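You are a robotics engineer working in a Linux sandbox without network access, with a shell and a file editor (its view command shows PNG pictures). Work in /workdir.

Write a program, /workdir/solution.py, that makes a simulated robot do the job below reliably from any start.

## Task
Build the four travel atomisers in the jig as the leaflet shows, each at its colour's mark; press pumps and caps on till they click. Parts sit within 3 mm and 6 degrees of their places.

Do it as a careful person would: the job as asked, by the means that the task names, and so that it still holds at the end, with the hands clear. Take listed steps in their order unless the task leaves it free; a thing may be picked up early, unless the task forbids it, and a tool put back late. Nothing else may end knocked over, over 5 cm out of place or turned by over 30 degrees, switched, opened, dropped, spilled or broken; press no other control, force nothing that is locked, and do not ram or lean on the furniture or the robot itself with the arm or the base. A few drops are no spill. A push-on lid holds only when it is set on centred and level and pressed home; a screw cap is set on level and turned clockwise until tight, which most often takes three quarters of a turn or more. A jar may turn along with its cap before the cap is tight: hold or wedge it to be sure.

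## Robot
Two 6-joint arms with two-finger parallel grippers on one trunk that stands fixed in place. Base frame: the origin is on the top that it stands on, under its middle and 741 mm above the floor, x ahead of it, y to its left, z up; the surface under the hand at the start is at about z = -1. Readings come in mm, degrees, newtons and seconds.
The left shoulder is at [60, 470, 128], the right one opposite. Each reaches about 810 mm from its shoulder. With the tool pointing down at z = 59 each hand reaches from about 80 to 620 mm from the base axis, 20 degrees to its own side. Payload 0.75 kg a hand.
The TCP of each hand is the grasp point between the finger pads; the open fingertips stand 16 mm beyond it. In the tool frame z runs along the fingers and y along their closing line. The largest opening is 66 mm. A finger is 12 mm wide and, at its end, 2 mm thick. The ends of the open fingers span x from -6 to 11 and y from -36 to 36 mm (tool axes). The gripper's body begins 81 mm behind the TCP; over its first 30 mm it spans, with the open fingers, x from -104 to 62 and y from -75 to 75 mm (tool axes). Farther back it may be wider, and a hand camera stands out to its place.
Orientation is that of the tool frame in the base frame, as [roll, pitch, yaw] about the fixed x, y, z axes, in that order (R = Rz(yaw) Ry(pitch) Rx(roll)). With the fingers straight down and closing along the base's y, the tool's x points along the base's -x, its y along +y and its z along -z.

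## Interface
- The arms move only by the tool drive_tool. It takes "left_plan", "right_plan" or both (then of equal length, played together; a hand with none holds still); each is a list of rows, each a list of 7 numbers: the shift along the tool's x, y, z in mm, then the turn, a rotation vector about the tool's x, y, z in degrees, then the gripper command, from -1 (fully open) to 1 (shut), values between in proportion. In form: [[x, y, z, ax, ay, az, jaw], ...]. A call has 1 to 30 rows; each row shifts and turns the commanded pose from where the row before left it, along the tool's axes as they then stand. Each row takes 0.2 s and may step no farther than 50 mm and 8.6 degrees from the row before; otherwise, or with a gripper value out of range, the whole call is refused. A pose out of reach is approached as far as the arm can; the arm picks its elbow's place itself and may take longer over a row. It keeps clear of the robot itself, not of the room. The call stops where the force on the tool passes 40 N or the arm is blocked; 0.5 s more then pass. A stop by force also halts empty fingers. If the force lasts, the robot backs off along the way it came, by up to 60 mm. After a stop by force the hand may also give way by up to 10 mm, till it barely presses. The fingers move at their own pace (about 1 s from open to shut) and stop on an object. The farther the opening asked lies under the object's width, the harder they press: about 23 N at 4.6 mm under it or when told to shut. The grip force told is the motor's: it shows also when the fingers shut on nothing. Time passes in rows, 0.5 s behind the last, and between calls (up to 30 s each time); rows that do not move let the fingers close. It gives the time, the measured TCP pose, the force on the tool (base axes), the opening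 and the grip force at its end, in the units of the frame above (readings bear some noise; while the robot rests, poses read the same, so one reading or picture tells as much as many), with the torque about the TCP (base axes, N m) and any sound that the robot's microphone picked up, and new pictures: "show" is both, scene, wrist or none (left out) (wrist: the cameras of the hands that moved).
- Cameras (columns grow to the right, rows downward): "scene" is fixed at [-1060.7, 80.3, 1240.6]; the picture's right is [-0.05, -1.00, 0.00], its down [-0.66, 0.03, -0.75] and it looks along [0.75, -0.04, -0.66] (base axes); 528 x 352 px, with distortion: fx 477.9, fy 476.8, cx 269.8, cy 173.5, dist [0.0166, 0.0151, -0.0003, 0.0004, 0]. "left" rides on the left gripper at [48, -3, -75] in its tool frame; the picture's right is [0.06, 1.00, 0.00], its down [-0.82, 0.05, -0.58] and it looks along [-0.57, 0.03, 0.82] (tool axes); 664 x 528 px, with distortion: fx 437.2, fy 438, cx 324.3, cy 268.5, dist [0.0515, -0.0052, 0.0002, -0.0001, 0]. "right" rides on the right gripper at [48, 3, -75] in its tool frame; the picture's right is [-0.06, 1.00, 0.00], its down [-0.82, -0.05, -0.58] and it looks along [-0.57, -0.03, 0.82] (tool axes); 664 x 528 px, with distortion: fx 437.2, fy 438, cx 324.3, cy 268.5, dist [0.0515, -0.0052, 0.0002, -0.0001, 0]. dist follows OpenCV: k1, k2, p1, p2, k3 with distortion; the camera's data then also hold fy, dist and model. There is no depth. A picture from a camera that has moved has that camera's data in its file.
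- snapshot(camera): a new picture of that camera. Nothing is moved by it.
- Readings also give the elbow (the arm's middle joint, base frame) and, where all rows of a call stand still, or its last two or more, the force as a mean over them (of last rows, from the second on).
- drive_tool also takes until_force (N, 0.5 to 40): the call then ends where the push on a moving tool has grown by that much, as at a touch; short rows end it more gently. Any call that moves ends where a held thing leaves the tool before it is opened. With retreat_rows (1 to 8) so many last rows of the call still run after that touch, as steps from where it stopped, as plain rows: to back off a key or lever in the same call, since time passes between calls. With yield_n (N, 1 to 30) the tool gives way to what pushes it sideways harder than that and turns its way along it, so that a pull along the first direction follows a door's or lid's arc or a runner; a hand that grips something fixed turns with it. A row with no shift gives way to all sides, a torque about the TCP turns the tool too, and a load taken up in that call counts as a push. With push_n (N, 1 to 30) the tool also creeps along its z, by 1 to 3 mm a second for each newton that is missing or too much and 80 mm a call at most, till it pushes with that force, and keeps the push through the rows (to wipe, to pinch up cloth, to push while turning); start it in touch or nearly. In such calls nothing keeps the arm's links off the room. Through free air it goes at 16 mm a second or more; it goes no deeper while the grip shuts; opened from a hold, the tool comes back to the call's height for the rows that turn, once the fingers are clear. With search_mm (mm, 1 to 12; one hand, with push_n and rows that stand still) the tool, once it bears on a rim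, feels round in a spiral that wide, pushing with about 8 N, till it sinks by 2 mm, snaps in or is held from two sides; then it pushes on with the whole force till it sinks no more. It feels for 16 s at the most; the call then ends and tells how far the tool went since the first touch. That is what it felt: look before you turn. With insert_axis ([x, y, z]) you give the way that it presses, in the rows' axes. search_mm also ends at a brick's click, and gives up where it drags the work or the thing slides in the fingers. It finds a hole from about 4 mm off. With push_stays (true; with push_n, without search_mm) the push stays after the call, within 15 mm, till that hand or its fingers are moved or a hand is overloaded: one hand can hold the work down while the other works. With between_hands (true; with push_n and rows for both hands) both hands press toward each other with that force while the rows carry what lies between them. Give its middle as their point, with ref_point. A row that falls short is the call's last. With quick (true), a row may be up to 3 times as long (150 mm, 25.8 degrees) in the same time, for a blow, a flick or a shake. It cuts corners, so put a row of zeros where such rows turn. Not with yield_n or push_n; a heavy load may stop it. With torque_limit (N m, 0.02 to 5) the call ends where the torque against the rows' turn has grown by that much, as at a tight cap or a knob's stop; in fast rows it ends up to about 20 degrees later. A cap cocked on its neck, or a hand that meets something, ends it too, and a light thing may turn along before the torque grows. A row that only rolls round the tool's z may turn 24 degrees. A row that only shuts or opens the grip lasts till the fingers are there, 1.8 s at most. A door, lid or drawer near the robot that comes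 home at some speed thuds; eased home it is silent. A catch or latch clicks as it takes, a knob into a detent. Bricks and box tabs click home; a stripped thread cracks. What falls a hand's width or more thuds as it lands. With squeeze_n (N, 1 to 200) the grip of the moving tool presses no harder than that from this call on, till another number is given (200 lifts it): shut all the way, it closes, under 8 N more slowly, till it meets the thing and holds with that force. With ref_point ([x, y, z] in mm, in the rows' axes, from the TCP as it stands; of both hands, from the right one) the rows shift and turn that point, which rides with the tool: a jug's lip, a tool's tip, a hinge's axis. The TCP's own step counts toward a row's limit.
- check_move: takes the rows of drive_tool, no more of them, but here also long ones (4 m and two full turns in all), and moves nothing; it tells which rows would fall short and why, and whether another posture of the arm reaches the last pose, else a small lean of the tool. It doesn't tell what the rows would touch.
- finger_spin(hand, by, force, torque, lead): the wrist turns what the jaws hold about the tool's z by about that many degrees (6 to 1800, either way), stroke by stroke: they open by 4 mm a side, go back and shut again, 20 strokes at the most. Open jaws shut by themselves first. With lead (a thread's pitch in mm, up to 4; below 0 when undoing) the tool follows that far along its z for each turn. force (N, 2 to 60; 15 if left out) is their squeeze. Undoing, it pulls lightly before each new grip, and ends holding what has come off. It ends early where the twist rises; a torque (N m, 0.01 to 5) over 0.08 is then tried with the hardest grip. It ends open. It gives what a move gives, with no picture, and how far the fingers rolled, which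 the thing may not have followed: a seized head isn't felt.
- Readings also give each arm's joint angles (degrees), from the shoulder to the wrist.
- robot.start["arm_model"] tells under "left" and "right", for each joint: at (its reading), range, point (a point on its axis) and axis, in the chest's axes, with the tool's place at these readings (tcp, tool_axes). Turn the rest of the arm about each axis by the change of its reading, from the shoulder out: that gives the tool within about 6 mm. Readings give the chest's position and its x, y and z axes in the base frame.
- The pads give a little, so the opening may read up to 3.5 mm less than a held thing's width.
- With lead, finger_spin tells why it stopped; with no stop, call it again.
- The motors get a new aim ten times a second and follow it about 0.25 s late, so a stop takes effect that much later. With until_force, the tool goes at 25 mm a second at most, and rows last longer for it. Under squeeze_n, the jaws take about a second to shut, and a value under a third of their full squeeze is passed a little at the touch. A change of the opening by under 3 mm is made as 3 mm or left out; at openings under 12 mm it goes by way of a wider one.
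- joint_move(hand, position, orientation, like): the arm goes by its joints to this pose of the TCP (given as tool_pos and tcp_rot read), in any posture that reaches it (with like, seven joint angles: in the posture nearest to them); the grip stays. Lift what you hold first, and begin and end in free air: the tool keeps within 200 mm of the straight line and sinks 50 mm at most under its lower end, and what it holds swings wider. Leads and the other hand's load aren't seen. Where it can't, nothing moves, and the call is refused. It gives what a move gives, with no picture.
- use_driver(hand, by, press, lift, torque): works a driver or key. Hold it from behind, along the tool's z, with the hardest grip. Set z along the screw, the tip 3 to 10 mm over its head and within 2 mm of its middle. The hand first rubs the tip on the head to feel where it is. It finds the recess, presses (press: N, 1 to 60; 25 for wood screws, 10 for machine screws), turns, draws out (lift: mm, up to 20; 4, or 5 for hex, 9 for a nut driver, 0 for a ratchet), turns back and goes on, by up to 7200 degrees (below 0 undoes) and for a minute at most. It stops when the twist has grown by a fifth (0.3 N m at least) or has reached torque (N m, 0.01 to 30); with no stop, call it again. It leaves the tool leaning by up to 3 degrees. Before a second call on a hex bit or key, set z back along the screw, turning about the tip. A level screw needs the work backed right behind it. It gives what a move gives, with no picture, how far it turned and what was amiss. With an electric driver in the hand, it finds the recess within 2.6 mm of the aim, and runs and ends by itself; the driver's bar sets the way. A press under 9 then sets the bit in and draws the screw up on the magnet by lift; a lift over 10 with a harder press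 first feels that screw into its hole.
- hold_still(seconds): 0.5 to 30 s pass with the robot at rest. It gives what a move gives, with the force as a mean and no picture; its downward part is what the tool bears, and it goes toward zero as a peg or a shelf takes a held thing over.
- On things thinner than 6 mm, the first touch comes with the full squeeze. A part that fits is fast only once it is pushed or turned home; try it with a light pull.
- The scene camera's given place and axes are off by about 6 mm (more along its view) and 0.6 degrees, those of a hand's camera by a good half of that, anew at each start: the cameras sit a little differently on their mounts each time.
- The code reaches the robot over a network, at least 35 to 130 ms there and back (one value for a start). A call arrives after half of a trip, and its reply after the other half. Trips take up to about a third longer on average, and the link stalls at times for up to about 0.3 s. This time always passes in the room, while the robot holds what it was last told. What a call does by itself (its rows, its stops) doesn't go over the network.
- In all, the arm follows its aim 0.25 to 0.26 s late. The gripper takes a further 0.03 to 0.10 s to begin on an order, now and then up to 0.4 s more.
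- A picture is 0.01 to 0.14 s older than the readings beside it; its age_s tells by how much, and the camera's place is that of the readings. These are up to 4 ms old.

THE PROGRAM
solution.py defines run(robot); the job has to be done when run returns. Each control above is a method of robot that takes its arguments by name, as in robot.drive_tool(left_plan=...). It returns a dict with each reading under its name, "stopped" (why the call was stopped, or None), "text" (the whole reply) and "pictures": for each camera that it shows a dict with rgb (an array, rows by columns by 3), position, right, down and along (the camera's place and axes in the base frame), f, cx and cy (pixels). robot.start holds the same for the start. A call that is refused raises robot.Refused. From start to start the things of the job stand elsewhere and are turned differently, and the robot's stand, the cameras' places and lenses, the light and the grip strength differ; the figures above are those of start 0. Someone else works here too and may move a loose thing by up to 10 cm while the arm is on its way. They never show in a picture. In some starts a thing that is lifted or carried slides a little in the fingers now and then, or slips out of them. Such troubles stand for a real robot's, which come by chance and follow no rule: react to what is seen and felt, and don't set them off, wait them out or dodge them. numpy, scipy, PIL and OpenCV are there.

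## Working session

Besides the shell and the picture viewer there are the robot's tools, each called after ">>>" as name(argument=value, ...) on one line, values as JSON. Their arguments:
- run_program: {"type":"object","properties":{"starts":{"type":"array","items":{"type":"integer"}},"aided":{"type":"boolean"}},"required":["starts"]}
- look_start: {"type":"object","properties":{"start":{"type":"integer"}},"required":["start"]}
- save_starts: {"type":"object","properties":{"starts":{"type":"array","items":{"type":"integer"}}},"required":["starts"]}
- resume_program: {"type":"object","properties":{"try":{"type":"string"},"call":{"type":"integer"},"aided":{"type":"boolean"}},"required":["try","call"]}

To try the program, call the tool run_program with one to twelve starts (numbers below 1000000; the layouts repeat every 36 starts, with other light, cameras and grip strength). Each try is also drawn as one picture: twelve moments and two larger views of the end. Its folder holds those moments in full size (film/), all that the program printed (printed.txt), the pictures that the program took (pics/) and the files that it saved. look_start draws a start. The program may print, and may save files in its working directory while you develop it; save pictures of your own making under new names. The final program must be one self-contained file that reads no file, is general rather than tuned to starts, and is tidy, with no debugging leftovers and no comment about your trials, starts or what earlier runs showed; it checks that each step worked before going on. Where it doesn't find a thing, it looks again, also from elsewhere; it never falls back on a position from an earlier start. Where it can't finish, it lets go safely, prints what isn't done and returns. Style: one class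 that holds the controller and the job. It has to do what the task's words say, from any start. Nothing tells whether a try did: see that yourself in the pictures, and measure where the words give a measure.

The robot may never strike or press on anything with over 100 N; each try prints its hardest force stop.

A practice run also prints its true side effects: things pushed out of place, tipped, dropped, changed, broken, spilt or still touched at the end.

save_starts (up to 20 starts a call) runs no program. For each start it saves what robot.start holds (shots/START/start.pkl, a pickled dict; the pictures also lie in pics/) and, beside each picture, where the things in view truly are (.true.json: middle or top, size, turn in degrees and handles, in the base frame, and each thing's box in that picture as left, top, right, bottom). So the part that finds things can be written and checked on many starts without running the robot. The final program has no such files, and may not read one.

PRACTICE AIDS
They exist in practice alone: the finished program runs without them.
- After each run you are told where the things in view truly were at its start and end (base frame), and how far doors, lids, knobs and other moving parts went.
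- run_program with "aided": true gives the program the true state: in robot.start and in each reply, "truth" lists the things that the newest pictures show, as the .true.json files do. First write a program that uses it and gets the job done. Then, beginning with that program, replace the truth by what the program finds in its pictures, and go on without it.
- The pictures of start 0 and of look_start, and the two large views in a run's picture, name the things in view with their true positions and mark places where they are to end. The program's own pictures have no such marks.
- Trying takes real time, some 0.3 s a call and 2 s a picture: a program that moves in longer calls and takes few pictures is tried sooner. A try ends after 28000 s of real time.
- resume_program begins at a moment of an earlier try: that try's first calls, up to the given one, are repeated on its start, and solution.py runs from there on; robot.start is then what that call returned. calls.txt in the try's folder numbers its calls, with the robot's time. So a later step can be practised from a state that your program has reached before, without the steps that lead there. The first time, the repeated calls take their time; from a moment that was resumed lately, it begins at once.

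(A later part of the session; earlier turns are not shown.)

```bash
cd /workdir && sed -n 860,1290p dev/job.py
```

```text
                for height in self.table + np.array([8, 20, 32]):
                    flat = self.on_plane(view, contour[:, 0], height)[:, :2].astype(np.float32)
                    middle, size, angle = cv2.minAreaRect(flat)
                    if not (24 < max(size) < 38 and 4 < min(size) < 13):
                        continue
                    angle += 90 * (size[0] > size[1])
                    for yaw, y in grid(angle + np.array([-2, 0, 2, 178, 180, 182]), HOLE_Y):
                        pose = shift(*middle, height) @ turn(z=yaw) @ shift(-MARK_X, -y)
                        scores = self.jig_contrast(view, pose, moves)
                        if scores.max() > best[0]:
                            best = scores.max(), pose @ shift(*moves[scores.argmax()])
        return best

    def read_marks(self, view, seen_from):
        """The colour of the mark at each hole; None where it doesn't show."""
        pixels = self.project(view, apply(seen_from, grid([MARK_X], HOLE_Y, [MARK_Z])[:, None]
                                          + grid([-1.5, 1.5], np.linspace(-12, 12, 7), [0])))
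        shares = np.array([(sample(self.colour_mask(view, colour, 0.13), pixels) * (sample(view.free, pixels) == 255)).mean(1)
                           for colour in COLOURS])
        return [COLOURS[share.argmax()] if share.max() > 0.4 else None for share in shares.T]

    def sight_jig(self, view, pose, doubt, screens=()):
        """Measures the jig's pose in a picture, up to doubt mm from where it is expected, and keeps it."""
        if doubt > 3:
            span = np.arange(-doubt, doubt + 1, 2.0)
            moves = grid(span, span, np.linspace(-0.5, 0.5, 5) * doubt)
            pose = pose @ shift(*moves[self.jig_contrast(view, pose, moves).argmax()])
        start = inv(self.camera(view)) @ pose
        points, normals = jig_edges(inv(start)[:3, 3])
        clear = sample(view.free, self.project(view, apply(start, points))) == 255
        for solid in screens:
            clear &= ~hidden_by(solid, self.camera(view)[:3, 3], apply(pose, points))
        if clear.sum() < 50:
            return False
        points, tangents = points[clear], np.cross(normals[clear], [0, 0, 1])
        light = cv2.GaussianBlur(view.rgb.max(2).astype(np.float32), (0, 0), 0.7)
        prior, change = np.diag(np.array([1, 1, 1, 4, 4, 4]) / doubt) ** 2, np.zeros(6)
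        for reach in (8, 6, 4, 3, 2, 2) if doubt > 3 else (5, 3, 2, 2):
            pixels, across, strength = self.match_edges(
                view, light, start @ to_pose(change), points, tangents, reach, True)
            for _ in range(3):
                misfit, slope = self.edge_equations(view, start @ to_pose(change), points, pixels, across)
                weight = (strength > 4) / (1 + (4 * misfit / reach) ** 2)
                information = slope.T * weight @ slope
                change -= np.linalg.solve(information + prior, slope.T @ (weight * misfit) + prior @ change)
        agreeing = (strength > 4) & (np.abs(misfit) < 1)
        if agreeing.sum() < 45 or agreeing.mean() < 0.55:
            return False
        marks = self.read_marks(view, start @ to_pose(change))
        if not self.marks and set(marks) == set(COLOURS):
            self.marks, self.jig = marks, pose
        if sum(1 if seen == known else -1 for seen, known in zip(marks, self.marks) if seen) <= 0:
            return False
        spread = inv(information + 1e-3 * np.eye(6)) + np.diag([0.2, 0.2, 0.3, 0.1, 0.4, 0.06]) ** 2
        self.jig_sightings.append(Record(view=Record(hand=view.hand, joints=view.joints),
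                                         slope=None, seen=start @ to_pose(change), weight=np.linalg.cholesky(inv(spread)).T))
        return True

    def calibrate(self, afresh=False):
        """Fits the jig's place and the arms' joint offsets, give and camera mounts to all sightings."""
        usual = [0.6, 0.8, 0.8, 2, 2, 2, 0.01, 0.05, 0.1, 0.4, 0.4, 0.01, 2.5, 2.5, 3.5, 0.4, 0.4, 0.4]
        usual = np.array([1e3] * 4 + usual * 2)
        columns = {"left": np.arange(4, 22), "right": np.arange(22, 40)}

        def adopt(values):
            self.jig = shift(*values[:3]) @ turn(z=values[3])
            self.table = values[2] - JIG_HEIGHT
            self.errors = {hand: values[columns[hand]] for hand in SIDE}

        def misfit(seen):
            return seen.weight @ to_vector(inv(self.camera(seen.view) @ seen.seen) @ self.jig)

        values = np.concatenate([self.jig[:3, 3], [bearing(self.jig[:, 0])], self.errors["left"], self.errors["right"]])
        for _ in range(2):
            information, pull = np.diag(usual ** -2.0), values / usual ** 2
            for seen in self.jig_sightings:
                adopt(values)
                seen.misfit = misfit(seen)
                if seen.slope is None or afresh:
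                    seen.slope = np.zeros((6, len(values)))
                    for column in [0, 1, 2, 3, *columns[seen.view.hand]]:
                        adopt(values + 0.05 * (np.arange(len(values)) == column))
                        seen.slope[:, column] = (misfit(seen) - seen.misfit) / 0.05
            slopes = np.array([seen.slope for seen in self.jig_sightings])
            misfits = np.array([seen.misfit for seen in self.jig_sightings])
            trust = np.ones(len(slopes))
            for scale in (1000, 300, 100, 40, 40, 40):
                step = np.linalg.solve(information + np.einsum("n,nij,nik->jk", trust, slopes, slopes),
                                       pull + np.einsum("n,nij,ni->j", trust, slopes, misfits))
                trust = 1 / (1 + ((misfits - slopes @ step) ** 2).sum(1) / scale) ** 2
            values = values - step
        adopt(values)

    def measure_jig(self, view):
        """Adds a picture of the bare jig to the calibration; tells whether it showed the jig well."""
        self.views.append(view)
        if self.jig is None or not self.sight_jig(view, self.jig, 16):
            score, view.jig_guess = self.spot_jig(view)
            if score < 0.2 or not self.sight_jig(view, view.jig_guess, 10):
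                return False
        self.calibrate()
        return True

    def find_jig(self, hand):
        """Looks over the middle of the table until this hand's camera has measured the jig."""
        def broadside(vantage):
            return 2 * abs(forward(hand, vantage.joints)[0, 1]) + self.random.uniform(0, 0.3)

        for x, y in grid([240, 150, 340], [30, 170, -120]):
            point = [x, y, self.table] if self.jig is None else apply(self.jig, [0, 0, 6])
            for _ in range(3):
                view = self.look_at(point, 320, [hand], 190, broadside)
                if view is not None and self.measure_jig(view):
                    return
                if view is None or view.jig_guess is None:
                    break
                point = apply(view.jig_guess, [0, 0, 6])
        raise Setback("the jig is not found")

    def learn_arm(self, hand):
        """Views the jig from all round, which tells the errors of this arm's readings."""
        self.find_jig(hand)
        rolls = np.linspace(-150, 150, 10) * (-1 if self.joints(hand)[5] > 0 else 1)
        for number, roll in enumerate([*rolls, *rolls[::-1]]):
            wanted = np.array([25 * (-1) ** number, 75 + 30 * (-1) ** (number // 2), roll])
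            view = self.look_at(apply(self.jig, [0, 20 * self.random.normal(), 6]), 210, [hand], 110,
                                lambda vantage: norm((vantage.joints[3:] - wanted) / [30, 30, 20]))
            if view is not None:
                self.measure_jig(view)
            if number >= 9 and sum(seen.view.hand == hand for seen in self.jig_sightings) > 10:
                break
        self.calibrate(afresh=True)

    # ------------------------------------------------------ finding things

    def pixels_of(self, view, points):
        """The pixels of points in the base frame, and which of them the picture shows."""
        pixels = self.project(view, apply(inv(self.camera(view)), points))
        return pixels, sample(view.free, pixels) == 255

    def mosaic(self, views, images, height):
        """The mean of the pictures' values over a level plane; what lies in that plane stays sharp."""
        cells = grid(MAP_X, MAP_Y, [self.table + height]).reshape(len(MAP_X), -1, 3)
        total, count = 0.0, 0.15
        for view, image in zip(views, images):
            pixels, shown = self.pixels_of(view, cells)
            weight = shown * unit(self.camera(view)[:3, 3] - cells)[..., 2] ** 2
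            total, count = total + weight * sample(image, pixels), count + weight
        return (total / count).astype(np.float32)

    def best_place(self, stencil, yaws, allowed):
        """The pose on the table at which a stencil of (mosaic, points, weight) scores most: (score, pose)."""
        best = -np.inf, None
        for yaw in yaws:
            scores = np.where(allowed, 0.0, -9).reshape(len(MAP_X), -1)
            for mosaic, points, weight in stencil:
                kernel = np.zeros((121, 121), np.float32)
                cells = np.round(apply(turn(z=yaw), points)[:, :2] / MAP_CELL).astype(int) + 60
                np.add.at(kernel, tuple(cells.T), weight / len(points))
                scores = scores + cv2.filter2D(mosaic, -1, kernel, borderType=cv2.BORDER_CONSTANT)
            if scores.max() > best[0]:
                row, column = np.unravel_index(scores.argmax(), scores.shape)
                best = scores.max(), shift(MAP_X[row], MAP_Y[column], self.table) @ turn(z=yaw)
        return best

    def clearest(self, views, points, count, screens=()):
        """The pictures that show these points best, the very best last."""
        merits = []
        for view in views:
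            eye, shown = self.camera(view)[:3, 3], self.pixels_of(view, points)[1]
            for solid in screens if shown.any() else ():
                shown &= ~hidden_by(solid, eye, points, -1)
            merits.append((shown.mean() > 0.25) * shown.mean() ** 2 / norm(points.mean(0) - eye))
        return [views[index] for index in np.argsort(merits)[-count:] if merits[index] > 0]

    def confirm_fixture(self, name, pose, views, least):
        """Keeps a fixture's pose if at least this share of its outline agrees with the pictures."""
        views = self.clearest(views, apply(pose, SHAPES[name].points), 4)
        guesses = [pose @ shift(along) for along in (0, -16, 16) if views]
        pose, agreement = max((self.fit(SHAPES[name], guess, views, guess, [9, 9, 0, 0, 0, 4]) for guess in guesses),
                              key=lambda fit: fit[1], default=(pose, 0.0))
        if agreement > least:
            self.fixtures[name] = pose
        return agreement > least

    def find_leaflet(self, views):
        """Seeks the row of dark drawings between blank paper low on the leaning board."""
        def lightness():
            for view in views:
                yield np.clip(np.log((view.rgb.max(2) + 5.0) / (view.light + 5)), -0.6, 0.1).astype(np.float32)

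        stencil = []
        for rise, span, weight in [(22, (-200, 200), 0.6), (57, (-190, 85), -1), (108, (-200, -60), 0.6)]:
            points = apply(LEAFLET_LEAN, grid([0], np.linspace(*span, 40), [rise]))
            stencil.append((self.mosaic(views, lightness(), points[0, 2]), points, weight))
        score, pose = self.best_place(stencil, np.arange(-48, 49, 3), grid(MAP_X, MAP_Y)[:, 0] > self.jig[0, 3] + 40)
        if score > 0.33:
            self.confirm_fixture("leaflet", pose, views, 0.3)

    def find_rack(self, name, views):
        """Seeks a wooden block of the rack's size."""
        half = SHAPES[name].solids[0].half
        wood = self.mosaic(views, (self.colour_mask(view, "gold", 0.24) for view in views), 2 * half[2] - 1)
        cells = grid(MAP_X, MAP_Y, [self.table + 20])
        allowed = (cells[:, 0] > 40) & (cells[:, 0] < 600) & (np.abs(cells[:, 1]) < 520)
        for other, pose in self.fixtures.items():
            allowed &= distance_to(placed(SHAPES[other].solids, pose), cells) > 20
        stencil = [(wood, rectangle(0, 0, 0, half + margin, 4)[0], weight) for margin, weight in [(-6, 1), (7, -1)]]
        for _ in range(3):
            score, pose = self.best_place(stencil, np.arange(0, 180, 4), allowed)
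            if score < 0.3 or self.confirm_fixture(name, pose, views, 0.45):
                return
            allowed &= norm(cells[:, :2] - pose[:2, 3], axis=1) > 25

    def resting(self, kind, x, y, yaw=None):
        """The pose of a part with its middle over this place: upright, or lying with its top toward the yaw."""
        shape = SHAPES[kind]
        if yaw is None:
            return shift(x, y, self.table)
        return shift(x, y, self.table + shape.radius) @ turn(z=yaw) @ turn(y=90) @ shift(z=-shape.length / 2)

    def blob_poses(self, view, part):
        """Poses of the part that would explain the patches of its colour: (mismatch in mm, pose)."""
        low, high, radius = SHAPES[part.kind].sections[BUILD[part.kind].body]
        body = np.vstack([radius * ring(16) + [0, 0, height] for height in (low, high)])
        directions, eye = ring(16)[:, :2], self.camera(view)[:3, 3]
        for saturation in (0.3, 0.66) if part.colour == "gold" else (0.26,):
            mask = ((self.colour_mask(view, part.colour, saturation) > 0.5) & (view.free > 0)).astype(np.uint8)
            if part.colour == "black":
                corners = apply(self.jig, grid(*[[-half - 1, half + 1] for half in JIG_HALF]) + [JIG_X, 0, -10])
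                cv2.fillConvexPoly(mask, cv2.convexHull(np.clip(self.pixels_of(view, corners)[0], -9999, 9999).astype(np.int32)), 0)
            mask = cv2.morphologyEx(cv2.medianBlur(mask, 5), cv2.MORPH_CLOSE, np.ones((7, 7)))
            for contour in cv2.findContours(mask, cv2.RETR_EXTERNAL, cv2.CHAIN_APPROX_SIMPLE)[0]:
                if cv2.contourArea(contour) < 0.5 * radius * (high - low):
                    continue
                extent = (contour[:, 0] @ directions.T).max(0)
                centre = extent @ directions / 8
                options = []
                for yaw in [None, *range(0, 180, 10)]:
                    pose = self.resting(part.kind, 0, 0, yaw)
                    middle = apply(pose, body.mean(0))
                    place = self.on_plane(view, centre, middle[2])
                    pose = shift(*(place - middle)) @ pose
                    scale = norm(place - eye) / view.focal[0]
                    if not 0.6 * radius < extent.mean() * scale < high - low:
                        break
                    gap = (self.pixels_of(view, apply(pose, body))[0] @ directions.T).max(0) - extent
                    options.append((np.sqrt(gap.var() + 0.4 * gap.mean() ** 2) * scale, pose))
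                if len(options) > 1:
                    yield from options[:part.kind != "pump"]
                    yield min(options[1:], key=lambda option: option[0])

    def hollowness(self, view, part, pose, screens):
        """Above zero where the picture shows the part's open or closed end as the pose has it, else below."""
        shape, eye = SHAPES[part.kind], self.camera(view)[:3, 3]
        for height, outward, radius in [(0, -1, shape.sections[0][2]), (shape.length, 1, shape.sections[-1][2])]:
            facing = outward * unit(eye - apply(pose, [0, 0, height])) @ pose[:3, 2]
            points = apply(pose, np.array([(radius - inset) * ring(24) for inset in (1.2, 4.5, 8)]) + [0, 0, height])
            pixels, shown = self.pixels_of(view, points)
            if facing > 0.35 and shown.all() and not any(hidden_by(solid, eye, points[0]).any() for solid in screens):
                light = np.log(sample(view.rgb, pixels).max(-1) + 8.0)
                depth = np.median(light[0]) - np.percentile(light[1:], 25)
                is_open = (outward > 0) != (part.kind == "cap")
                return (1 if is_open else -1) * np.clip((depth - 0.25) / 0.15, -1, 1) * min(1, 400 * facing / norm(eye - points[0, 0]))
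        return 0.0

    def settle_on(self, part, pose, views, doubt):
        """Fits a part that rests near this pose to one hand's best pictures of it: (pose, agreement)."""
        shape, screens = SHAPES[part.kind], self.obstacles([part], guesses=False)
        middle, sway = middle_of(part, pose), 8 * (part.kind == "pump" and lying(pose))
        screens = [solid for solid in screens if distance_to([solid], middle[None])[0] < 200]
        views = self.clearest(views, apply(pose, shape.points[::5]), 3, screens)
        if not views:
            return pose, 0.0
        views = [view for view in views if view.hand == views[-1].hand]
        return self.fit(shape, pose, views, shift(*middle), [doubt, doubt, 2, sway, sway, 12 * lying(pose)], screens)

    def colour_share(self, part, pose, views, screens):
        """How much of the part's body has its colour, over all the pictures that should show it."""
        low, high, radius = SHAPES[part.kind].sections[BUILD[part.kind].body]
        across = np.linspace(-0.46, 0.46, 3) * radius
        points = apply(pose, grid(across, across, np.linspace(low + 4, high - 4, 5)))
        shares = [0.0]
        for view in self.clearest(views, points, 8, screens):
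            pixels, shown = self.pixels_of(view, points)
            for solid in screens:
                shown &= ~hidden_by(solid, self.camera(view)[:3, 3], points)
            if shown.any():
                shares += [coloured(view, sample(view.rgb, pixels[None, shown]), part.colour, 0.2).mean()] * 8
        return np.mean(shares)

    def fit_patch(self, kind, pose, centre, views):
        """The best fit of a part of this kind that stands or lies as the pose does, with its body at the centre."""
        if not lying(pose):
            return self.settle_on(Record(kind=kind), pose, views, 5)
        low, high, _ = SHAPES[kind].sections[BUILD[kind].body]
        guesses = [self.resting(kind, *centre[:2], bearing(pose[:3, 2]) + yaw) @ shift(z=(SHAPES[kind].length - low - high) / 2)
                   for yaw in range(0, 360, 15 if kind == "pump" else 180)]
        return max((self.settle_on(Record(kind=kind), guess, views, 5) for guess in guesses), key=lambda fit: fit[1])

    def find_coloured(self, part, views):
        """Seeks a part on the table by its colour and its outline."""
        (low, high, radius), solids = SHAPES[part.kind].sections[BUILD[part.kind].body], self.obstacles([part], guesses=False)
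        guesses = [(*each, self.camera(view)[:3, 3]) for view in views for each in self.blob_poses(view, part)]
        tried, best = [], 0.45
        for mismatch, pose, eye in sorted(guesses, key=lambda guess: guess[0]):
            centre = apply(pose, [[0, 0, (low + high) / 2]])
            if (mismatch > 3 or len(tried) > 5 or any(norm(centre - other) < 7 for other in tried)
                    or not on_table(centre[0]) or distance_to(solids, centre)[0] < 0.6 * radius
                    or any(hidden_by(solid, eye, centre)[0] for solid in solids)
                    or self.colour_share(part, pose, views, solids) < 0.55):
                continue
            tried.append(centre)
            fits = {kind: self.fit_patch(kind, pose, centre[0], views)
                    for kind in KINDS if TINTS.get(kind) == TINTS.get(part.kind)}
            pose, agreement = fits[part.kind]
            usual = lying(pose) != (part.kind == "shell")
            merit = agreement - 0.1 * (not usual) - 2 * max(0, max(fit[1] for fit in fits.values()) - agreement - 0.1 * usual)
            if merit > best:
                best, part.pose, part.depth, part.sure = merit, pose, 0, part.kind in TINTS

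    def know_ends(self, part, views):
        """Settles which end of a shell or cap is the open one, if the pictures tell."""
        screens = self.obstacles([part], guesses=False)
        evidence = 1 if part.kind in TINTS else sum(self.hollowness(view, part, part.pose, screens) for view in views)
        if evidence < -0.5:
            part.pose = part.pose @ shift(z=SHAPES[part.kind].length) @ turn(x=180)
        part.sure = part.sure or abs(evidence) > 0.5
        return evidence > -0.5

    def put(self, part, place):
        """Notes where a part is; None for a place that isn't known."""
        part.pose, part.depth, part.slot = (place.pose, place.depth, place.slot) if place else (None, 0, None)
        self.stacks = [[other for other in stack if other is not part] for stack in self.stacks]
        part.done = False
        if place and place.hole is not None:
            self.stacks[place.hole].append(part)

    def study(self, views):
        """Seeks all that is still missing in these pictures."""
        if "leaflet" not in self.fixtures:
            self.find_leaflet(views)
        for kind in ("pump", "vial"):
            rack = kind + " rack"
            if rack not in self.fixtures:
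                self.find_rack(rack, views)
                for part in self.parts:
                    if rack in self.fixtures and part.kind == kind and part.slot is not None:
                        self.put(part, self.slot(kind, part.slot))
        for part in self.loose():
            if part.pose is None and part.slot is None:
                self.find_coloured(part, views)

    def missing(self):
        return len(self.fixtures) < 3 or any(part.pose is None for part in self.loose())

    def sweep(self, places, distance):
        """Pictures from above of these places on the table."""
        views = [self.look_at([x, y, self.table], distance, ["left" if y > 0 else "right"], 0.55 * distance,
                              lambda vantage: 1 + vantage.sight[2]) for x, y in places]
        return [view for view in views if view is not None]

    def survey(self):
        """Maps the table: the leaflet, the racks and all the parts."""
        half = np.array([(110, 60), (50, 190), (100, 320), (260, 480), (440, 480), (300, 280), (480, 250), (470, 70), (280, 70)])
        for spread in (0, 45, 70):
            for hand in (self.active or "left", OTHER[self.active or "left"]):
                self.views += self.sweep(half * [1, -SIDE[hand]] + self.random.uniform(-spread, spread, half.shape), 360)
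            self.study(self.views)
            self.views = self.views[-18:]
            if not self.missing():
                break
        self.views = []

    def side_views(self, point):
        """Two slanting pictures of a point from different sides."""
        views = []

        def cost(vantage):
            return 4 * abs(vantage.sight[2] + 0.65) + sum(
                2 * max(0, vantage.sight @ unit(point - self.camera(view)[:3, 3]) - 0.6) for view in views)

        for _ in range(2):
            view = self.look_at(point, 200, [views[0].hand] if views else SIDE, 100, cost)
            views += [view] if view else []
        return views

    def spot_at(self, part, place):
        """Looks whether the part is in this place or has lodged above it."""
        views = self.side_views(apply(place.pose, [0, 0, SHAPES[part.kind].length]))
        fits = [self.settle_on(part, shift(z=up) @ place.pose, views, 3) for up in range(0, int(place.depth) + 3, 4)]
        part.pose = max(fits, key=lambda fit: fit[1])[0]
        if not self.recognise(part, views, 2):
            part.pose = None
            return False
        up = part.pose[2, 3] - place.pose[2, 3]
        self.put(part, place if up < 3 else place_at(part.pose, place.depth - up))
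        return True

    def search(self, part, near):
        """Looks for a part that is not where it was: in the seats and slots there, round about, then all over."""
        part.misses += 1
        if part.slot is not None and part.misses < 3:
            self.fixtures.pop(part.kind + " rack", None)
            part.pose = None
        else:
            self.put(part, None)
            for place in self.openings(part.kind):
                if norm(place.pose[:2, 3] - near[:2]) < 20 and self.spot_at(part, place):
                    return
        views = []
        for place in near[:2] + np.vstack([[0, 0], 90 * ring(4)[:, :2], 200 * ring(7)[:, :2]]):
            if on_table(place):
                views += self.sweep([place], 280)
                if len(views) > 1:
                    self.study(views[-4:])
            if not self.missing():
                return
        self.survey()

    def inspect(self, part):
        """Looks into the end of a lying part until it is known which way round it lies."""
        for _ in range(3):
            if part.pose is None or part.sure or not lying(part.pose):
                return
            middle = middle_of(part, part.pose)
            view = self.look_at(middle, 200, lowest=90, cost=lambda vantage: self.random.uniform(0, 0.3)
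                                + 8 * max(0, 0.65 - abs(vantage.sight @ part.pose[:3, 2])))
            if view is not None and self.recognise(part, [view], 7):
                self.know_ends(part, [view])
            elif view is not None:
```

```bash
cd /workdir && sed -n 1290,1770p dev/job.py
```

```text
            elif view is not None:
                self.search(part, middle)

    def recognise(self, part, views, doubt):
        """Corrects a part's pose by these pictures; tells whether it is still there."""
        pose, agreement = self.settle_on(part, part.pose, views, doubt)
        there = agreement > BUILD[part.kind].match and (
            part.kind in TINTS or self.colour_share(part, pose, views[-1:], []) > 0.4)
        if there:
            part.pose = pose
        return there

    # ------------------------------------------------------------ planning

    def strain(self, joints):
        """A cost for postures that are stretched, twisted or near a joint's end."""
        room = np.minimum(joints - JOINT_LOW, JOINT_HIGH - joints)
        return (max(0, 68 - joints[2]) / 14) ** 2 + (joints[3] / 70) ** 2 + (joints[5] / 250) ** 2 + max(0, 1 - room.min() / 6)

    def best_hold(self, part, place, hand, lean, held, solids):
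        """The easiest turn of the hand round a part that it holds so at this place; None where there is no room."""
        flat, options, best = lying(place.pose), [], None
        outward = bearing(place.pose[:3, :3].T @ ([0, 0, -lean] if flat else place.pose[:3, 3] - shoulder(hand)))
        for spin in range(-20, 21, 10) if flat else range(-180, 180, 15):
            tool = place.pose @ turn(z=outward + spin) @ inv(held)
            postures = [self.joints_for(hand, tool)]
            if tool[2, 2] < -0.45 and within_limits(postures[0]):
                postures += [self.joints_for(hand, shift(z=up) @ tool @ shift(z=-back))
                             for up, back in [(0, 25), (0, 55), (20, 0), (place.depth + 25, 0)]]
                if all(within_limits(joints) for joints in postures):
                    options.append((max(map(self.strain, postures)) + flat * (spin / 12) ** 2, tool, postures))
        for cost, tool, postures in sorted(options, key=lambda option: option[0]):
            if best and cost >= best.cost:
                break
            room = self.clearance(hand, postures, solids, BUILD[part.kind].width + SPREAD).min()
            cost += (max(0, 13 - room) / 6) ** 2 + 3 * max(0, 3 - room)
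            if room > -2 and not (best and cost >= best.cost):
                best = Record(hand=hand, lean=lean, tool=tool, held=held, cost=cost, place=place, room=room)
        return best

    def surroundings(self, part, place):
        return self.obstacles([part, *place.hosts]) + [box(shift(z=self.table - 58), (2000, 2000, 50))]

    def grips(self, part, place, leans=LEANS):
        """The best hold on a part at a place, for each hand and each lean of the fingers from its axis."""
        solids, holds = self.surroundings(part, place), {}
        tilt = slant(place.pose)
        for hand, lean in product(SIDE, leans):
            held = inv(shift(z=BUILD[part.kind].grip) @ turn(y=-lean) @ DOWN @ shift(*-PINCH))
            hold = abs(abs(lean) - tilt) < 57 and self.best_hold(part, place, hand, lean, held, solids)
            if hold:
                hold.cost += ((abs(lean) - tilt if tilt > 45 else lean - 10) / 45) ** 2
                hold.cost += 0.4 * (part.kind in RACK_FLOOR and lean > 25) + self.random.uniform(0, 0.5 * part.misses)
                holds[hand, lean] = hold
        return holds

    def seat(self, kind, hole):
        """The place of a part in a hole of the jig, before it is pressed home."""
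        build, hosts = BUILD[kind], list(self.stacks[hole])
        pose = self.jig @ shift(0, HOLE_Y[hole], build.seat + build.proud - HOLE_DEPTH)
        if hosts:
            pose[:2, 3] += np.clip(0.6 * (hosts[-1].pose[:2, 3] - pose[:2, 3]), -0.8, 0.8)
        return place_at(pose, build.depth - build.proud, hosts, hole=hole)

    def slot(self, kind, slot):
        """The place of a vial or pump in its rack."""
        rack = kind + " rack"
        return place_at(self.fixtures[rack] @ shift(slot, 0, RACK_FLOOR[kind]),
                        SHAPES[rack].length - RACK_FLOOR[kind], slot=slot)

    def openings(self, kind):
        """The seats in the jig and the slots in a rack that are free for a part of this kind."""
        taken = [part.slot for part in self.parts if part.kind == kind]
        return ([self.seat(kind, hole) for hole, stack in enumerate(self.stacks) if len(stack) == KINDS.index(kind)]
                + [self.slot(kind, slot) for slot in RACK_SLOTS if kind + " rack" in self.fixtures and slot not in taken])

    def stations(self, part, lie):
        """Places where the part may be put down, upright or also lying, to be taken anew."""
        cells = grid(np.arange(110, 440, 15), np.arange(-420, 421, 15), [self.table + 12])
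        room = distance_to(self.obstacles([part]), cells)
        merit = np.minimum(room, 90) - 0.12 * norm(cells - self.jig[:3, 3], axis=1) + self.random.uniform(0, 8, len(cells))
        merit[(room < 16 + SHAPES[part.kind].length / 2) | (norm(cells[:, :2] * [1, 0.6], axis=1) < 170)] = -np.inf
        places = self.openings(part.kind) if part.kind in RACK_FLOOR else []
        for _ in range(6):
            if merit.max() > -np.inf:
                x, y, _ = cells[merit.argmax()]
                merit[norm(cells[:, :2] - [x, y], axis=1) < 100] = -np.inf
                inward = bearing(shoulder("left" if y > 0 else "right")[:2] - [x, y])
                yaws = ([] if part.kind in RACK_FLOOR else [None]) + ([inward - 70, inward, inward + 70] if lie else [])
                places += [place_at(self.resting(part.kind, x, y, yaw)) for yaw in yaws]
        return places

    def plan(self, part, goal):
        """The first move, as the holds to take and to leave it, on the easiest way to bring a part to the goal."""
        hosts = [other for stack in self.stacks for other in stack if norm((other.pose - part.pose)[:2, 3]) < 10]
        first = self.grips(part, place_at(part.pose, part.depth, hosts))
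        last = self.grips(part, goal, [lean for lean in LEANS if -20 < lean < 35 or part.kind in RACK_FLOOR])

        def link(here, there):
            return min(((here[key].cost + there[key].cost + 2.5, here[key], there[key]) for key in here if key in there),
                       key=lambda move: move[0], default=(np.inf, None, None))

        ways = [link(first, last)]
        if ways[0][0] > 5.5:
            stops = [self.grips(part, place) for place in self.stations(part, part.pose[2, 2] < 0.7)]
            onward = [link(stop, last)[0] for stop in stops]
            for _ in range(2):
                onward = [min(rest, *(link(stop, other)[0] + then for other, then in zip(stops, onward)))
                          for stop, rest in zip(stops, onward)]
            ways += [(link(first, stop)[0] + rest, *link(first, stop)[1:]) for stop, rest in zip(stops, onward)]
        cost, take, leave = min(ways, key=lambda way: way[0])
        if cost == np.inf:
            raise Setback("no free hold brings the %s to its place" % part.kind)
        return take, leave

    # ------------------------------------------------------------ handling

    def holding(self, hand, kind):
        return -4.5 < self.opening(hand) - BUILD[kind].width < 2

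    def tube_end(self, view, held):
        """The pixel at which the dip tube of a held pump ends; None where that doesn't show."""
        seen_from = inv(self.mount(view.hand)) @ held
        root, foot = self.project(view, apply(seen_from, [[0, 0, 34], [0, 0, 0]]))
        collar, along = self.project(view, apply(seen_from, 9 * ring(24) + [0, 0, 54])), unit(foot - root)
        steps = np.arange(160) + max(0, ((collar - root) @ along).max() + 5)
        line = root + steps[:, None, None] * along + np.outer([-1.5, -0.5, 0.5, 1.5], [along[1], -along[0]])
        line = line[np.cumprod(sample(view.free, line).min(1) == 255) > 0]
        if len(line) < 20:
            return None
        strip = cv2.blur(sample(view.rgb.astype(np.float32), line), (2, 3))
        change = np.sqrt(((strip[4:] - strip[:-4]) ** 2).mean((1, 2)))
        first = np.argmax(change > 6.5)
        return line[first + change[first:first + 7].argmax() + 2].mean(0) if 0 < first < len(change) - 5 else None

    def follow_tube(self, view, held, agreement):
        """Corrects the swing of a held pump by the end of its dip tube."""
        end, collar = self.tube_end(view, held), shift(*apply(held, [0, 0, 60]))
        if end is None:
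            return held
        guesses = np.array([collar @ turn(y=swing) @ inv(collar) @ held for swing in np.arange(-20, 20, 0.2)])
        ends = self.project(view, apply(inv(self.mount(view.hand)), (guesses @ [0, 0, -0.5, 1])[:, :3]))
        guess = guesses[norm(ends - end, axis=1).argmin()]
        sight = guess[:3, 3] - self.mount(view.hand)[:3, 3]
        pivot = shift(*guess[:3, 3]) @ turn(y=bearing(sight[[2, 0]]))
        fit = self.fit(SHAPES["pump"], guess, [view], pivot, [0, 1, 3, 1, 3, 1], held=True)
        return fit[0] if fit[1] > agreement - 0.05 else held

    def fit_in_hand(self, view, load, screens):
        """The likeliest pose of a part in the fingers, where it may have swung or slid, and its agreement."""
        shape, pivot = SHAPES[load.part.kind], shift(*PINCH)

        def merit(fit):
            change = to_vector(inv(pivot) @ fit[0] @ inv(load.held) @ pivot)
            return fit[1] - min(0.1, 0.005 * norm(change[3:]) + 0.007 * norm(change[:3]))

        best = near = self.fit(shape, load.held, [view], pivot, [1.5, 2.5, 1.5, 1.5, 2, 1.5], screens, True)
        for swing, slide in sorted(grid(np.arange(-35, 36, 7), [0, -5, 5, -10]), key=norm):
            if merit(best) > BUILD[load.part.kind].clear and norm([swing, slide]) > 6:
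                break
            guess = pivot @ turn(y=swing) @ inv(pivot) @ near[0] @ shift(z=slide)
            best = max(best, self.fit(shape, guess, [view], pivot, [3.5, 1, 3.5, 1, 4, 1], screens, True), key=merit)
        return max(best, self.fit(shape, best[0], [view], pivot, [1, 1, 2, 1, 2, 1], screens, True), key=lambda fit: fit[1])

    def look_in_hand(self, hand, hosts=()):
        """Measures how the part sits in the fingers; the hosts are the parts that it has entered."""
        load, view = self.load[hand], self.look(hand)
        screens = [solid for host in hosts for solid in placed(SHAPES[host.kind].solids, inv(self.tool(hand)) @ host.pose)]
        held, agreement = self.fit_in_hand(view, load, screens)
        if agreement > 0.45:
            load.held = self.follow_tube(view, held, agreement) if load.part.kind == "pump" and not hosts else held

    def pick(self, part, hold):
        """Takes the part; tells whether it was still there as planned."""
        hand, build = hold.hand, BUILD[part.kind]
        grasp = inv(part.pose) @ hold.tool
        self.jaw[hand] = build.width + SPREAD
        self.travel(hand, self.joints_for(hand, hold.tool @ shift(z=-55)))
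        views = []
        for doubt, back, up in [(8, 22, 0), (3, 0, 4)]:
            views.append(self.look(hand))
            if not self.recognise(part, views, doubt):
                self.glide(hand, shift(z=20) @ hold.tool @ shift(z=-55), 20)
                self.search(part, middle_of(part, part.pose))
                return False
            if not part.sure and not self.know_ends(part, views):
                self.glide(hand, hold.tool @ shift(z=-55), 20)
                return False
            self.glide(hand, shift(z=up) @ part.pose @ grasp @ shift(z=-back), 7)
        goal = apply(part.pose @ grasp, PINCH)
        self.align(hand, PINCH, goal, 1.0)
        self.sink(hand, PINCH, goal[2])
        self.set_jaws(hand, 0)
        if not self.holding(hand, part.kind):
            self.let_go(hand, build.width + SPREAD)
            part.misses += 1
            return False
        held = inv(self.tool(hand)) @ part.pose @ grasp @ hold.held
        held[1, 3] = 0
        lifted = shift(z=part.depth + 25) @ self.tool(hand)
        self.load[hand] = Record(part=part, held=held, lean=hold.lean)
        self.put(part, None)
        self.glide(hand, lifted, 7)
        self.look_in_hand(hand)
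        self.heard = ""
        return True

    def let_go(self, hand, opening):
        self.load[hand] = None
        self.drive_joints(hand, [self.neutral(hand, self.joints(hand))])
        self.set_jaws(hand, opening)
        self.glide(hand, shift(z=3) @ self.tool(hand) @ shift(z=-50))

    def carry_to(self, hand, pose, step=7.0):
        self.glide(hand, pose @ inv(self.load[hand].held), step)

    def carried(self, hand):
        return self.tool(hand) @ self.load[hand].held

    def set_down(self, hand, target):
        """Lowers the part until the table bears it."""
        self.carry_to(hand, shift(z=7) @ target)
        self.sink(hand, self.load[hand].held[:3, 3], target[2, 3], 16)
        return True

    def enter_leaning(self, hand, mouth):
        """Dips the shell's low edge into its hole and draws it against the wall till it sinks in."""
        foot, solids = self.load[hand].held[:3, 3], self.obstacles()
        starts = {side: mouth @ shift(1.5, 1.8 * side, 6) @ turn(x=10 * side) for side in (-1, 1)}

        def room(side):
            joints = self.joints_for(hand, starts[side] @ inv(self.load[hand].held))
            return min(15, self.clearance(hand, [joints], solids, 26)[0]) - 3 * self.strain(joints)

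        side = max(starts, key=room)
        self.carry_to(hand, starts[side], 5)
        self.align(hand, foot, apply(mouth, [0, 1.8 * side, 0]), 0.8)
        self.sink(hand, foot, mouth[2, 3] + 2, 4)
        for pull in (2.2, 3.5):
            joints = self.joints(hand)
            step = self.joint_step(hand, foot, apply(mouth, [0, -pull * side, -3.5]))[0]
            self.drive_joints(hand, [self.lead(hand, joints, joints + step)])
            if self.sink(hand, foot, mouth[2, 3] + 2, 9.5) < 3.5:
                return True
        return False

    def enter_straight(self, hand, mouth, height, deep, scatter, hosts=()):
        """Centres a point on the part's axis over the mouth and lowers it by so much; where it meets the rim,
        lifts it, sees whether it has moved in the fingers and tries beside that spot."""
        self.carry_to(hand, mouth @ shift(z=3.5 - height), 5)
        offsets = scatter * ring(4)[[0, 2, 1, 3]] @ turn(z=self.random.uniform(0, 360))[:3, :3]
        for offset in [np.zeros(3), np.zeros(3), *offsets]:
            point = apply(self.load[hand].held, [0, 0, height])
            self.rise(hand, point, mouth[2, 3] + 1.5)
            self.align(hand, point, mouth[:3, 3] + offset, 0.7)
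            if self.sink(hand, point, mouth[2, 3], deep) < deep - 2.7:
                return True
            self.rise(hand, point, mouth[2, 3] + 2.5)
            self.look_in_hand(hand, hosts)
            if slant(self.carried(hand)) > 5:
                break
        return False

    def insert(self, hand, place, target):
        """Lowers the part into or on to its seat; tells whether it has got there."""
        load, mouth = self.load[hand], target @ shift(z=place.depth)
        if load.part.kind == "cap":
            return (self.enter_straight(hand, target @ shift(z=23.5), 0, 7, 2.0)
                    and self.enter_straight(hand, target @ shift(z=5.5), 0, 6, 1.2))
        if load.part.kind == "shell":
            if not self.enter_leaning(hand, mouth):
                return False
            self.carry_to(hand, target @ shift(z=6), 2)
        else:
            if not self.enter_straight(hand, mouth, 0, 7, 2.2):
                return False
            inside = min(25, place.depth - 6)
            self.carry_to(hand, mouth @ shift(z=-inside), 5)
            self.look_in_hand(hand, place.hosts)
            if norm(apply(self.carried(hand), [0, 0, inside])[:2] - mouth[:2, 3]) > 5.5:
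                return False
            if load.part.kind == "pump" and place.hosts:
                return self.enter_straight(hand, mouth, 54, 5.5, 1.2, place.hosts)
            self.carry_to(hand, target @ shift(z=6), 5)
        return self.sink(hand, load.held[:3, 3], target[2, 3] + 2) < (6 if load.part.kind == "shell" else 12)

    def place(self, hand, places):
        """Puts the held part in the handiest of these places and makes sure that it is there."""
        load = self.load[hand]
        part = load.part
        for attempt in range(6):
            holds = [self.best_hold(part, place, hand, load.lean, load.held, self.surroundings(part, place))
                     for place in places]
            if not any(holds):
                raise Setback("the %s has turned in the fingers" % part.kind)
            hold = min(filter(None, holds), key=lambda hold: hold.cost + 6 * lying(hold.place.pose))
            place, target = hold.place, hold.tool @ hold.held
            hover = shift(z=place.depth + 22) @ target
            self.travel(hand, self.joints_for(hand, hover @ inv(load.held)))
            self.look_in_hand(hand)
            if slant(inv(hold.held) @ load.held) > 6:
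                continue
            aim = shift(*self.random.normal(size=2) * 0.3 * attempt) @ target
            if self.insert(hand, place, aim) if place.depth else self.set_down(hand, target):
                break
            self.glide(hand, shift(z=hover[2, 3] - self.carried(hand)[2, 3]) @ self.tool(hand), 7)
        else:
            raise Setback("the %s does not go in" % part.kind)
        if not place.depth:
            place = place_at(shift(*(self.carried(hand) - target)[:3, 3]) @ target)
        self.let_go(hand, BUILD[part.kind].width + SPREAD)
        self.put(part, place)
        if not self.recognise(part, [self.look(hand)], 2 if place.depth else 6):
            self.search(part, middle_of(part, part.pose))

    def press(self, part, hole):
        """Presses a pump or cap with the level fingertips until it clicks; tells whether it did."""
        build, tip = BUILD[part.kind], np.array([PAD_X, 0, FINGERTIP])
        top = apply(part.pose, [0, 0, SHAPES[part.kind].length])
        top[2] = self.jig[2, 3] - HOLE_DEPTH + build.seat + build.proud + SHAPES[part.kind].length
        solids, options, opening = self.obstacles(self.stacks[hole]), [], 0.75 * build.width - 4
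        for hand in SIDE:
            for spin, lean in grid(np.arange(-90, 91, 30), [0, 5, 10, 20]):
                tool = shift(*top) @ turn(z=bearing(top - shoulder(hand)) + spin) @ turn(y=-lean) @ DOWN @ shift(*-tip)
                joints = self.joints_for(hand, shift(z=10) @ tool)
                if within_limits(joints):
                    room = self.clearance(hand, [joints], solids, opening)[0]
                    cost = self.strain(joints) + lean - joints[2] / 60 + (max(0, 20 - room) / 5) ** 2
                    options.append((cost + 0.3 * (hand != self.active), hand, tool))
        _, hand, tool = min(options, key=lambda option: option[0])
        self.jaw[hand] = opening
        self.travel(hand, self.joints_for(hand, shift(z=25) @ tool))
        self.glide(hand, shift(z=5) @ tool, 6)
        self.align(hand, tip, top, 0.7)
        self.sink(hand, tip, top[2])
        joints, touch = self.joints(hand), apply(self.tool(hand), tip)
        give = -np.degrees(self.slopes(hand, joints, tip)[2]) / 1000 / STIFFNESS
        command = self.lead(hand, joints, joints + [0, 0.2, 0, 0, 0, 0])
        for force in (6, 11, 16, 20, 24, 27, 30, 33, 36, 39):
            if "snap" in self.heard or not self.drive_joints(hand, [command + force * give], rest=1):
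                break
            now = apply(self.tool(hand), tip)
            if norm(now - top) > 9:
                break
            command += 0.8 * self.joint_step(hand, tip, np.append(touch[:2], now[2]))[0]
        self.drive_joints(hand, [self.neutral(hand, joints)])
        self.glide(hand, shift(z=30) @ tool)
        return "snap" in self.heard

    # ------------------------------------------------------------- the job

    def move(self, part, goal):
        """Brings the part to the goal, or one step nearer to it."""
        self.inspect(part)
        if part.pose is None:
            raise Setback("a %s is not found" % part.kind)
        take, leave = self.plan(part, goal)
        if self.pick(part, take):
            self.place(take.hand, [leave.place])

    def fill(self, kind, hole):
        """Brings a part of this kind to its seat in a hole and presses it home where that is needed."""
        def seated(part):
            return any(part is other for other in self.stacks[hole])

        def handiness(part):
            return not seated(part), np.inf if part.pose is None else abs(part.pose[1, 3]) + 30 * part.misses

        for _ in range(8):
            part = min((part for part in self.parts if part.kind == kind and not part.done
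                        and part.colour == TINTS.get(kind, self.marks[hole])), key=handiness)
            if not seated(part):
                self.move(part, self.seat(kind, hole))
            elif not BUILD[kind].proud or "snap" in self.heard or any(self.press(part, hole) for _ in range(3)):
                part.done = True
                part.pose[2, 3] = self.jig[2, 3] - HOLE_DEPTH + BUILD[kind].seat
                return
            else:
                self.put(part, place_at(part.pose, part.depth))
        raise Setback("a %s does not get to its seat" % kind)

    def prepare(self):
        for hand in SIDE:
            self.synchronise(hand)
            self.park(hand)
        for hand in SIDE:
            self.learn_arm(hand)
        self.survey()

    def waiting(self, kind):
        """The holes whose next part is of this kind, the farthest from the supply first."""
        holes = [hole for hole, stack in enumerate(self.stacks) if sum(part.done for part in stack) == KINDS.index(kind)]
        supply = self.fixtures.get(kind + " rack", shift(*shoulder("left" if kind == "shell" else "right")))
        return sorted(holes, key=lambda hole: -norm(apply(self.jig, [0, HOLE_Y[hole], 0]) - supply[:3, 3]))

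    def recover(self):
        """Empties the hands after a setback: puts down what they hold and finds what has slipped out."""
        for hand, _ in product(SIDE, range(4)):
            if self.load[hand]:
                part, lost_at = self.load[hand].part, self.carried(hand)
                try:
                    if self.holding(hand, part.kind):
                        part.misses += 1
                        self.place(hand, self.stations(part, True))
                    else:
                        self.let_go(hand, BUILD[part.kind].width + SPREAD)
                        self.search(part, middle_of(part, lost_at))
                except Setback as setback:
                    print("Setback:", setback)

    def build(self):
        for kind in KINDS:
            for _ in range(3):
                for hole in self.waiting(kind):
                    try:
                        self.fill(kind, hole)
                    except Setback as setback:
                        print("Setback:", setback)
                        self.recover()

    def review(self):
        """Looks at the top part of each stack; tells whether all of them are still in their seats."""
        intact = True
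        for hole, stack in enumerate(list(self.stacks)):
            if stack and stack[-1].done:
                part, seat = stack[-1], place_at(stack[-1].pose, stack[-1].depth, hole=hole)
                if not self.recognise(part, self.side_views(middle_of(part, part.pose)), 3):
                    self.search(part, seat.pose[:3, 3])
                    if part.pose is None or norm((part.pose - seat.pose)[:3, 3]) < 4:
                        self.put(part, seat)
                        part.done = True
                    intact &= part.done
        return intact

    def withdraw(self):
        """Lets go of what the hands still hold, low over the table, and brings them clear of the work."""
        for hand in sorted(SIDE, key=lambda hand: hand != self.active):
            try:
                if self.load[hand]:
                    self.abandon(hand)
                self.park(hand)
            except (Setback, self.robot.Refused) as setback:
                print("Setback:", setback)
                self.let_go(hand, self.opening(hand) + SPREAD)

    def abandon(self, hand):
        """Lowers a part that no place will take on to a free spot of the table, as it is held."""
        part, pose = self.load[hand].part, self.carried(hand)
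        bottom = apply(pose, np.vstack([SHAPES[part.kind].points, np.zeros(3)]))[:, 2].min()
        for place in self.stations(part, True):
            move = shift(*(middle_of(part, place.pose) - middle_of(part, pose))[:2], self.table - bottom)
            above = self.joints_for(hand, shift(z=25) @ move @ self.tool(hand))
            if not place.depth and within_limits(above):
                self.travel(hand, above)
                self.set_down(hand, move @ pose)
                break
        self.let_go(hand, BUILD[part.kind].width + SPREAD)

    def report(self):
        for hole, stack in enumerate(self.stacks):
            lacking = KINDS[sum(part.done for part in stack):]
            name = self.marks[hole] if self.marks else "number %d" % (hole + 1)
            print("Atomiser %s: %s" % (name, "not done, it lacks: " + ", ".join(lacking) if lacking else "built"))

    def run(self):
        try:
            self.prepare()
            for _ in range(2):
                self.build()
                if self.review():
                    break
        except (Setback, self.robot.Refused) as setback:
            print("Setback:", setback)
        self.withdraw()
        self.report()


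def run(robot):
    AtomiserBuilder(robot).run()
```

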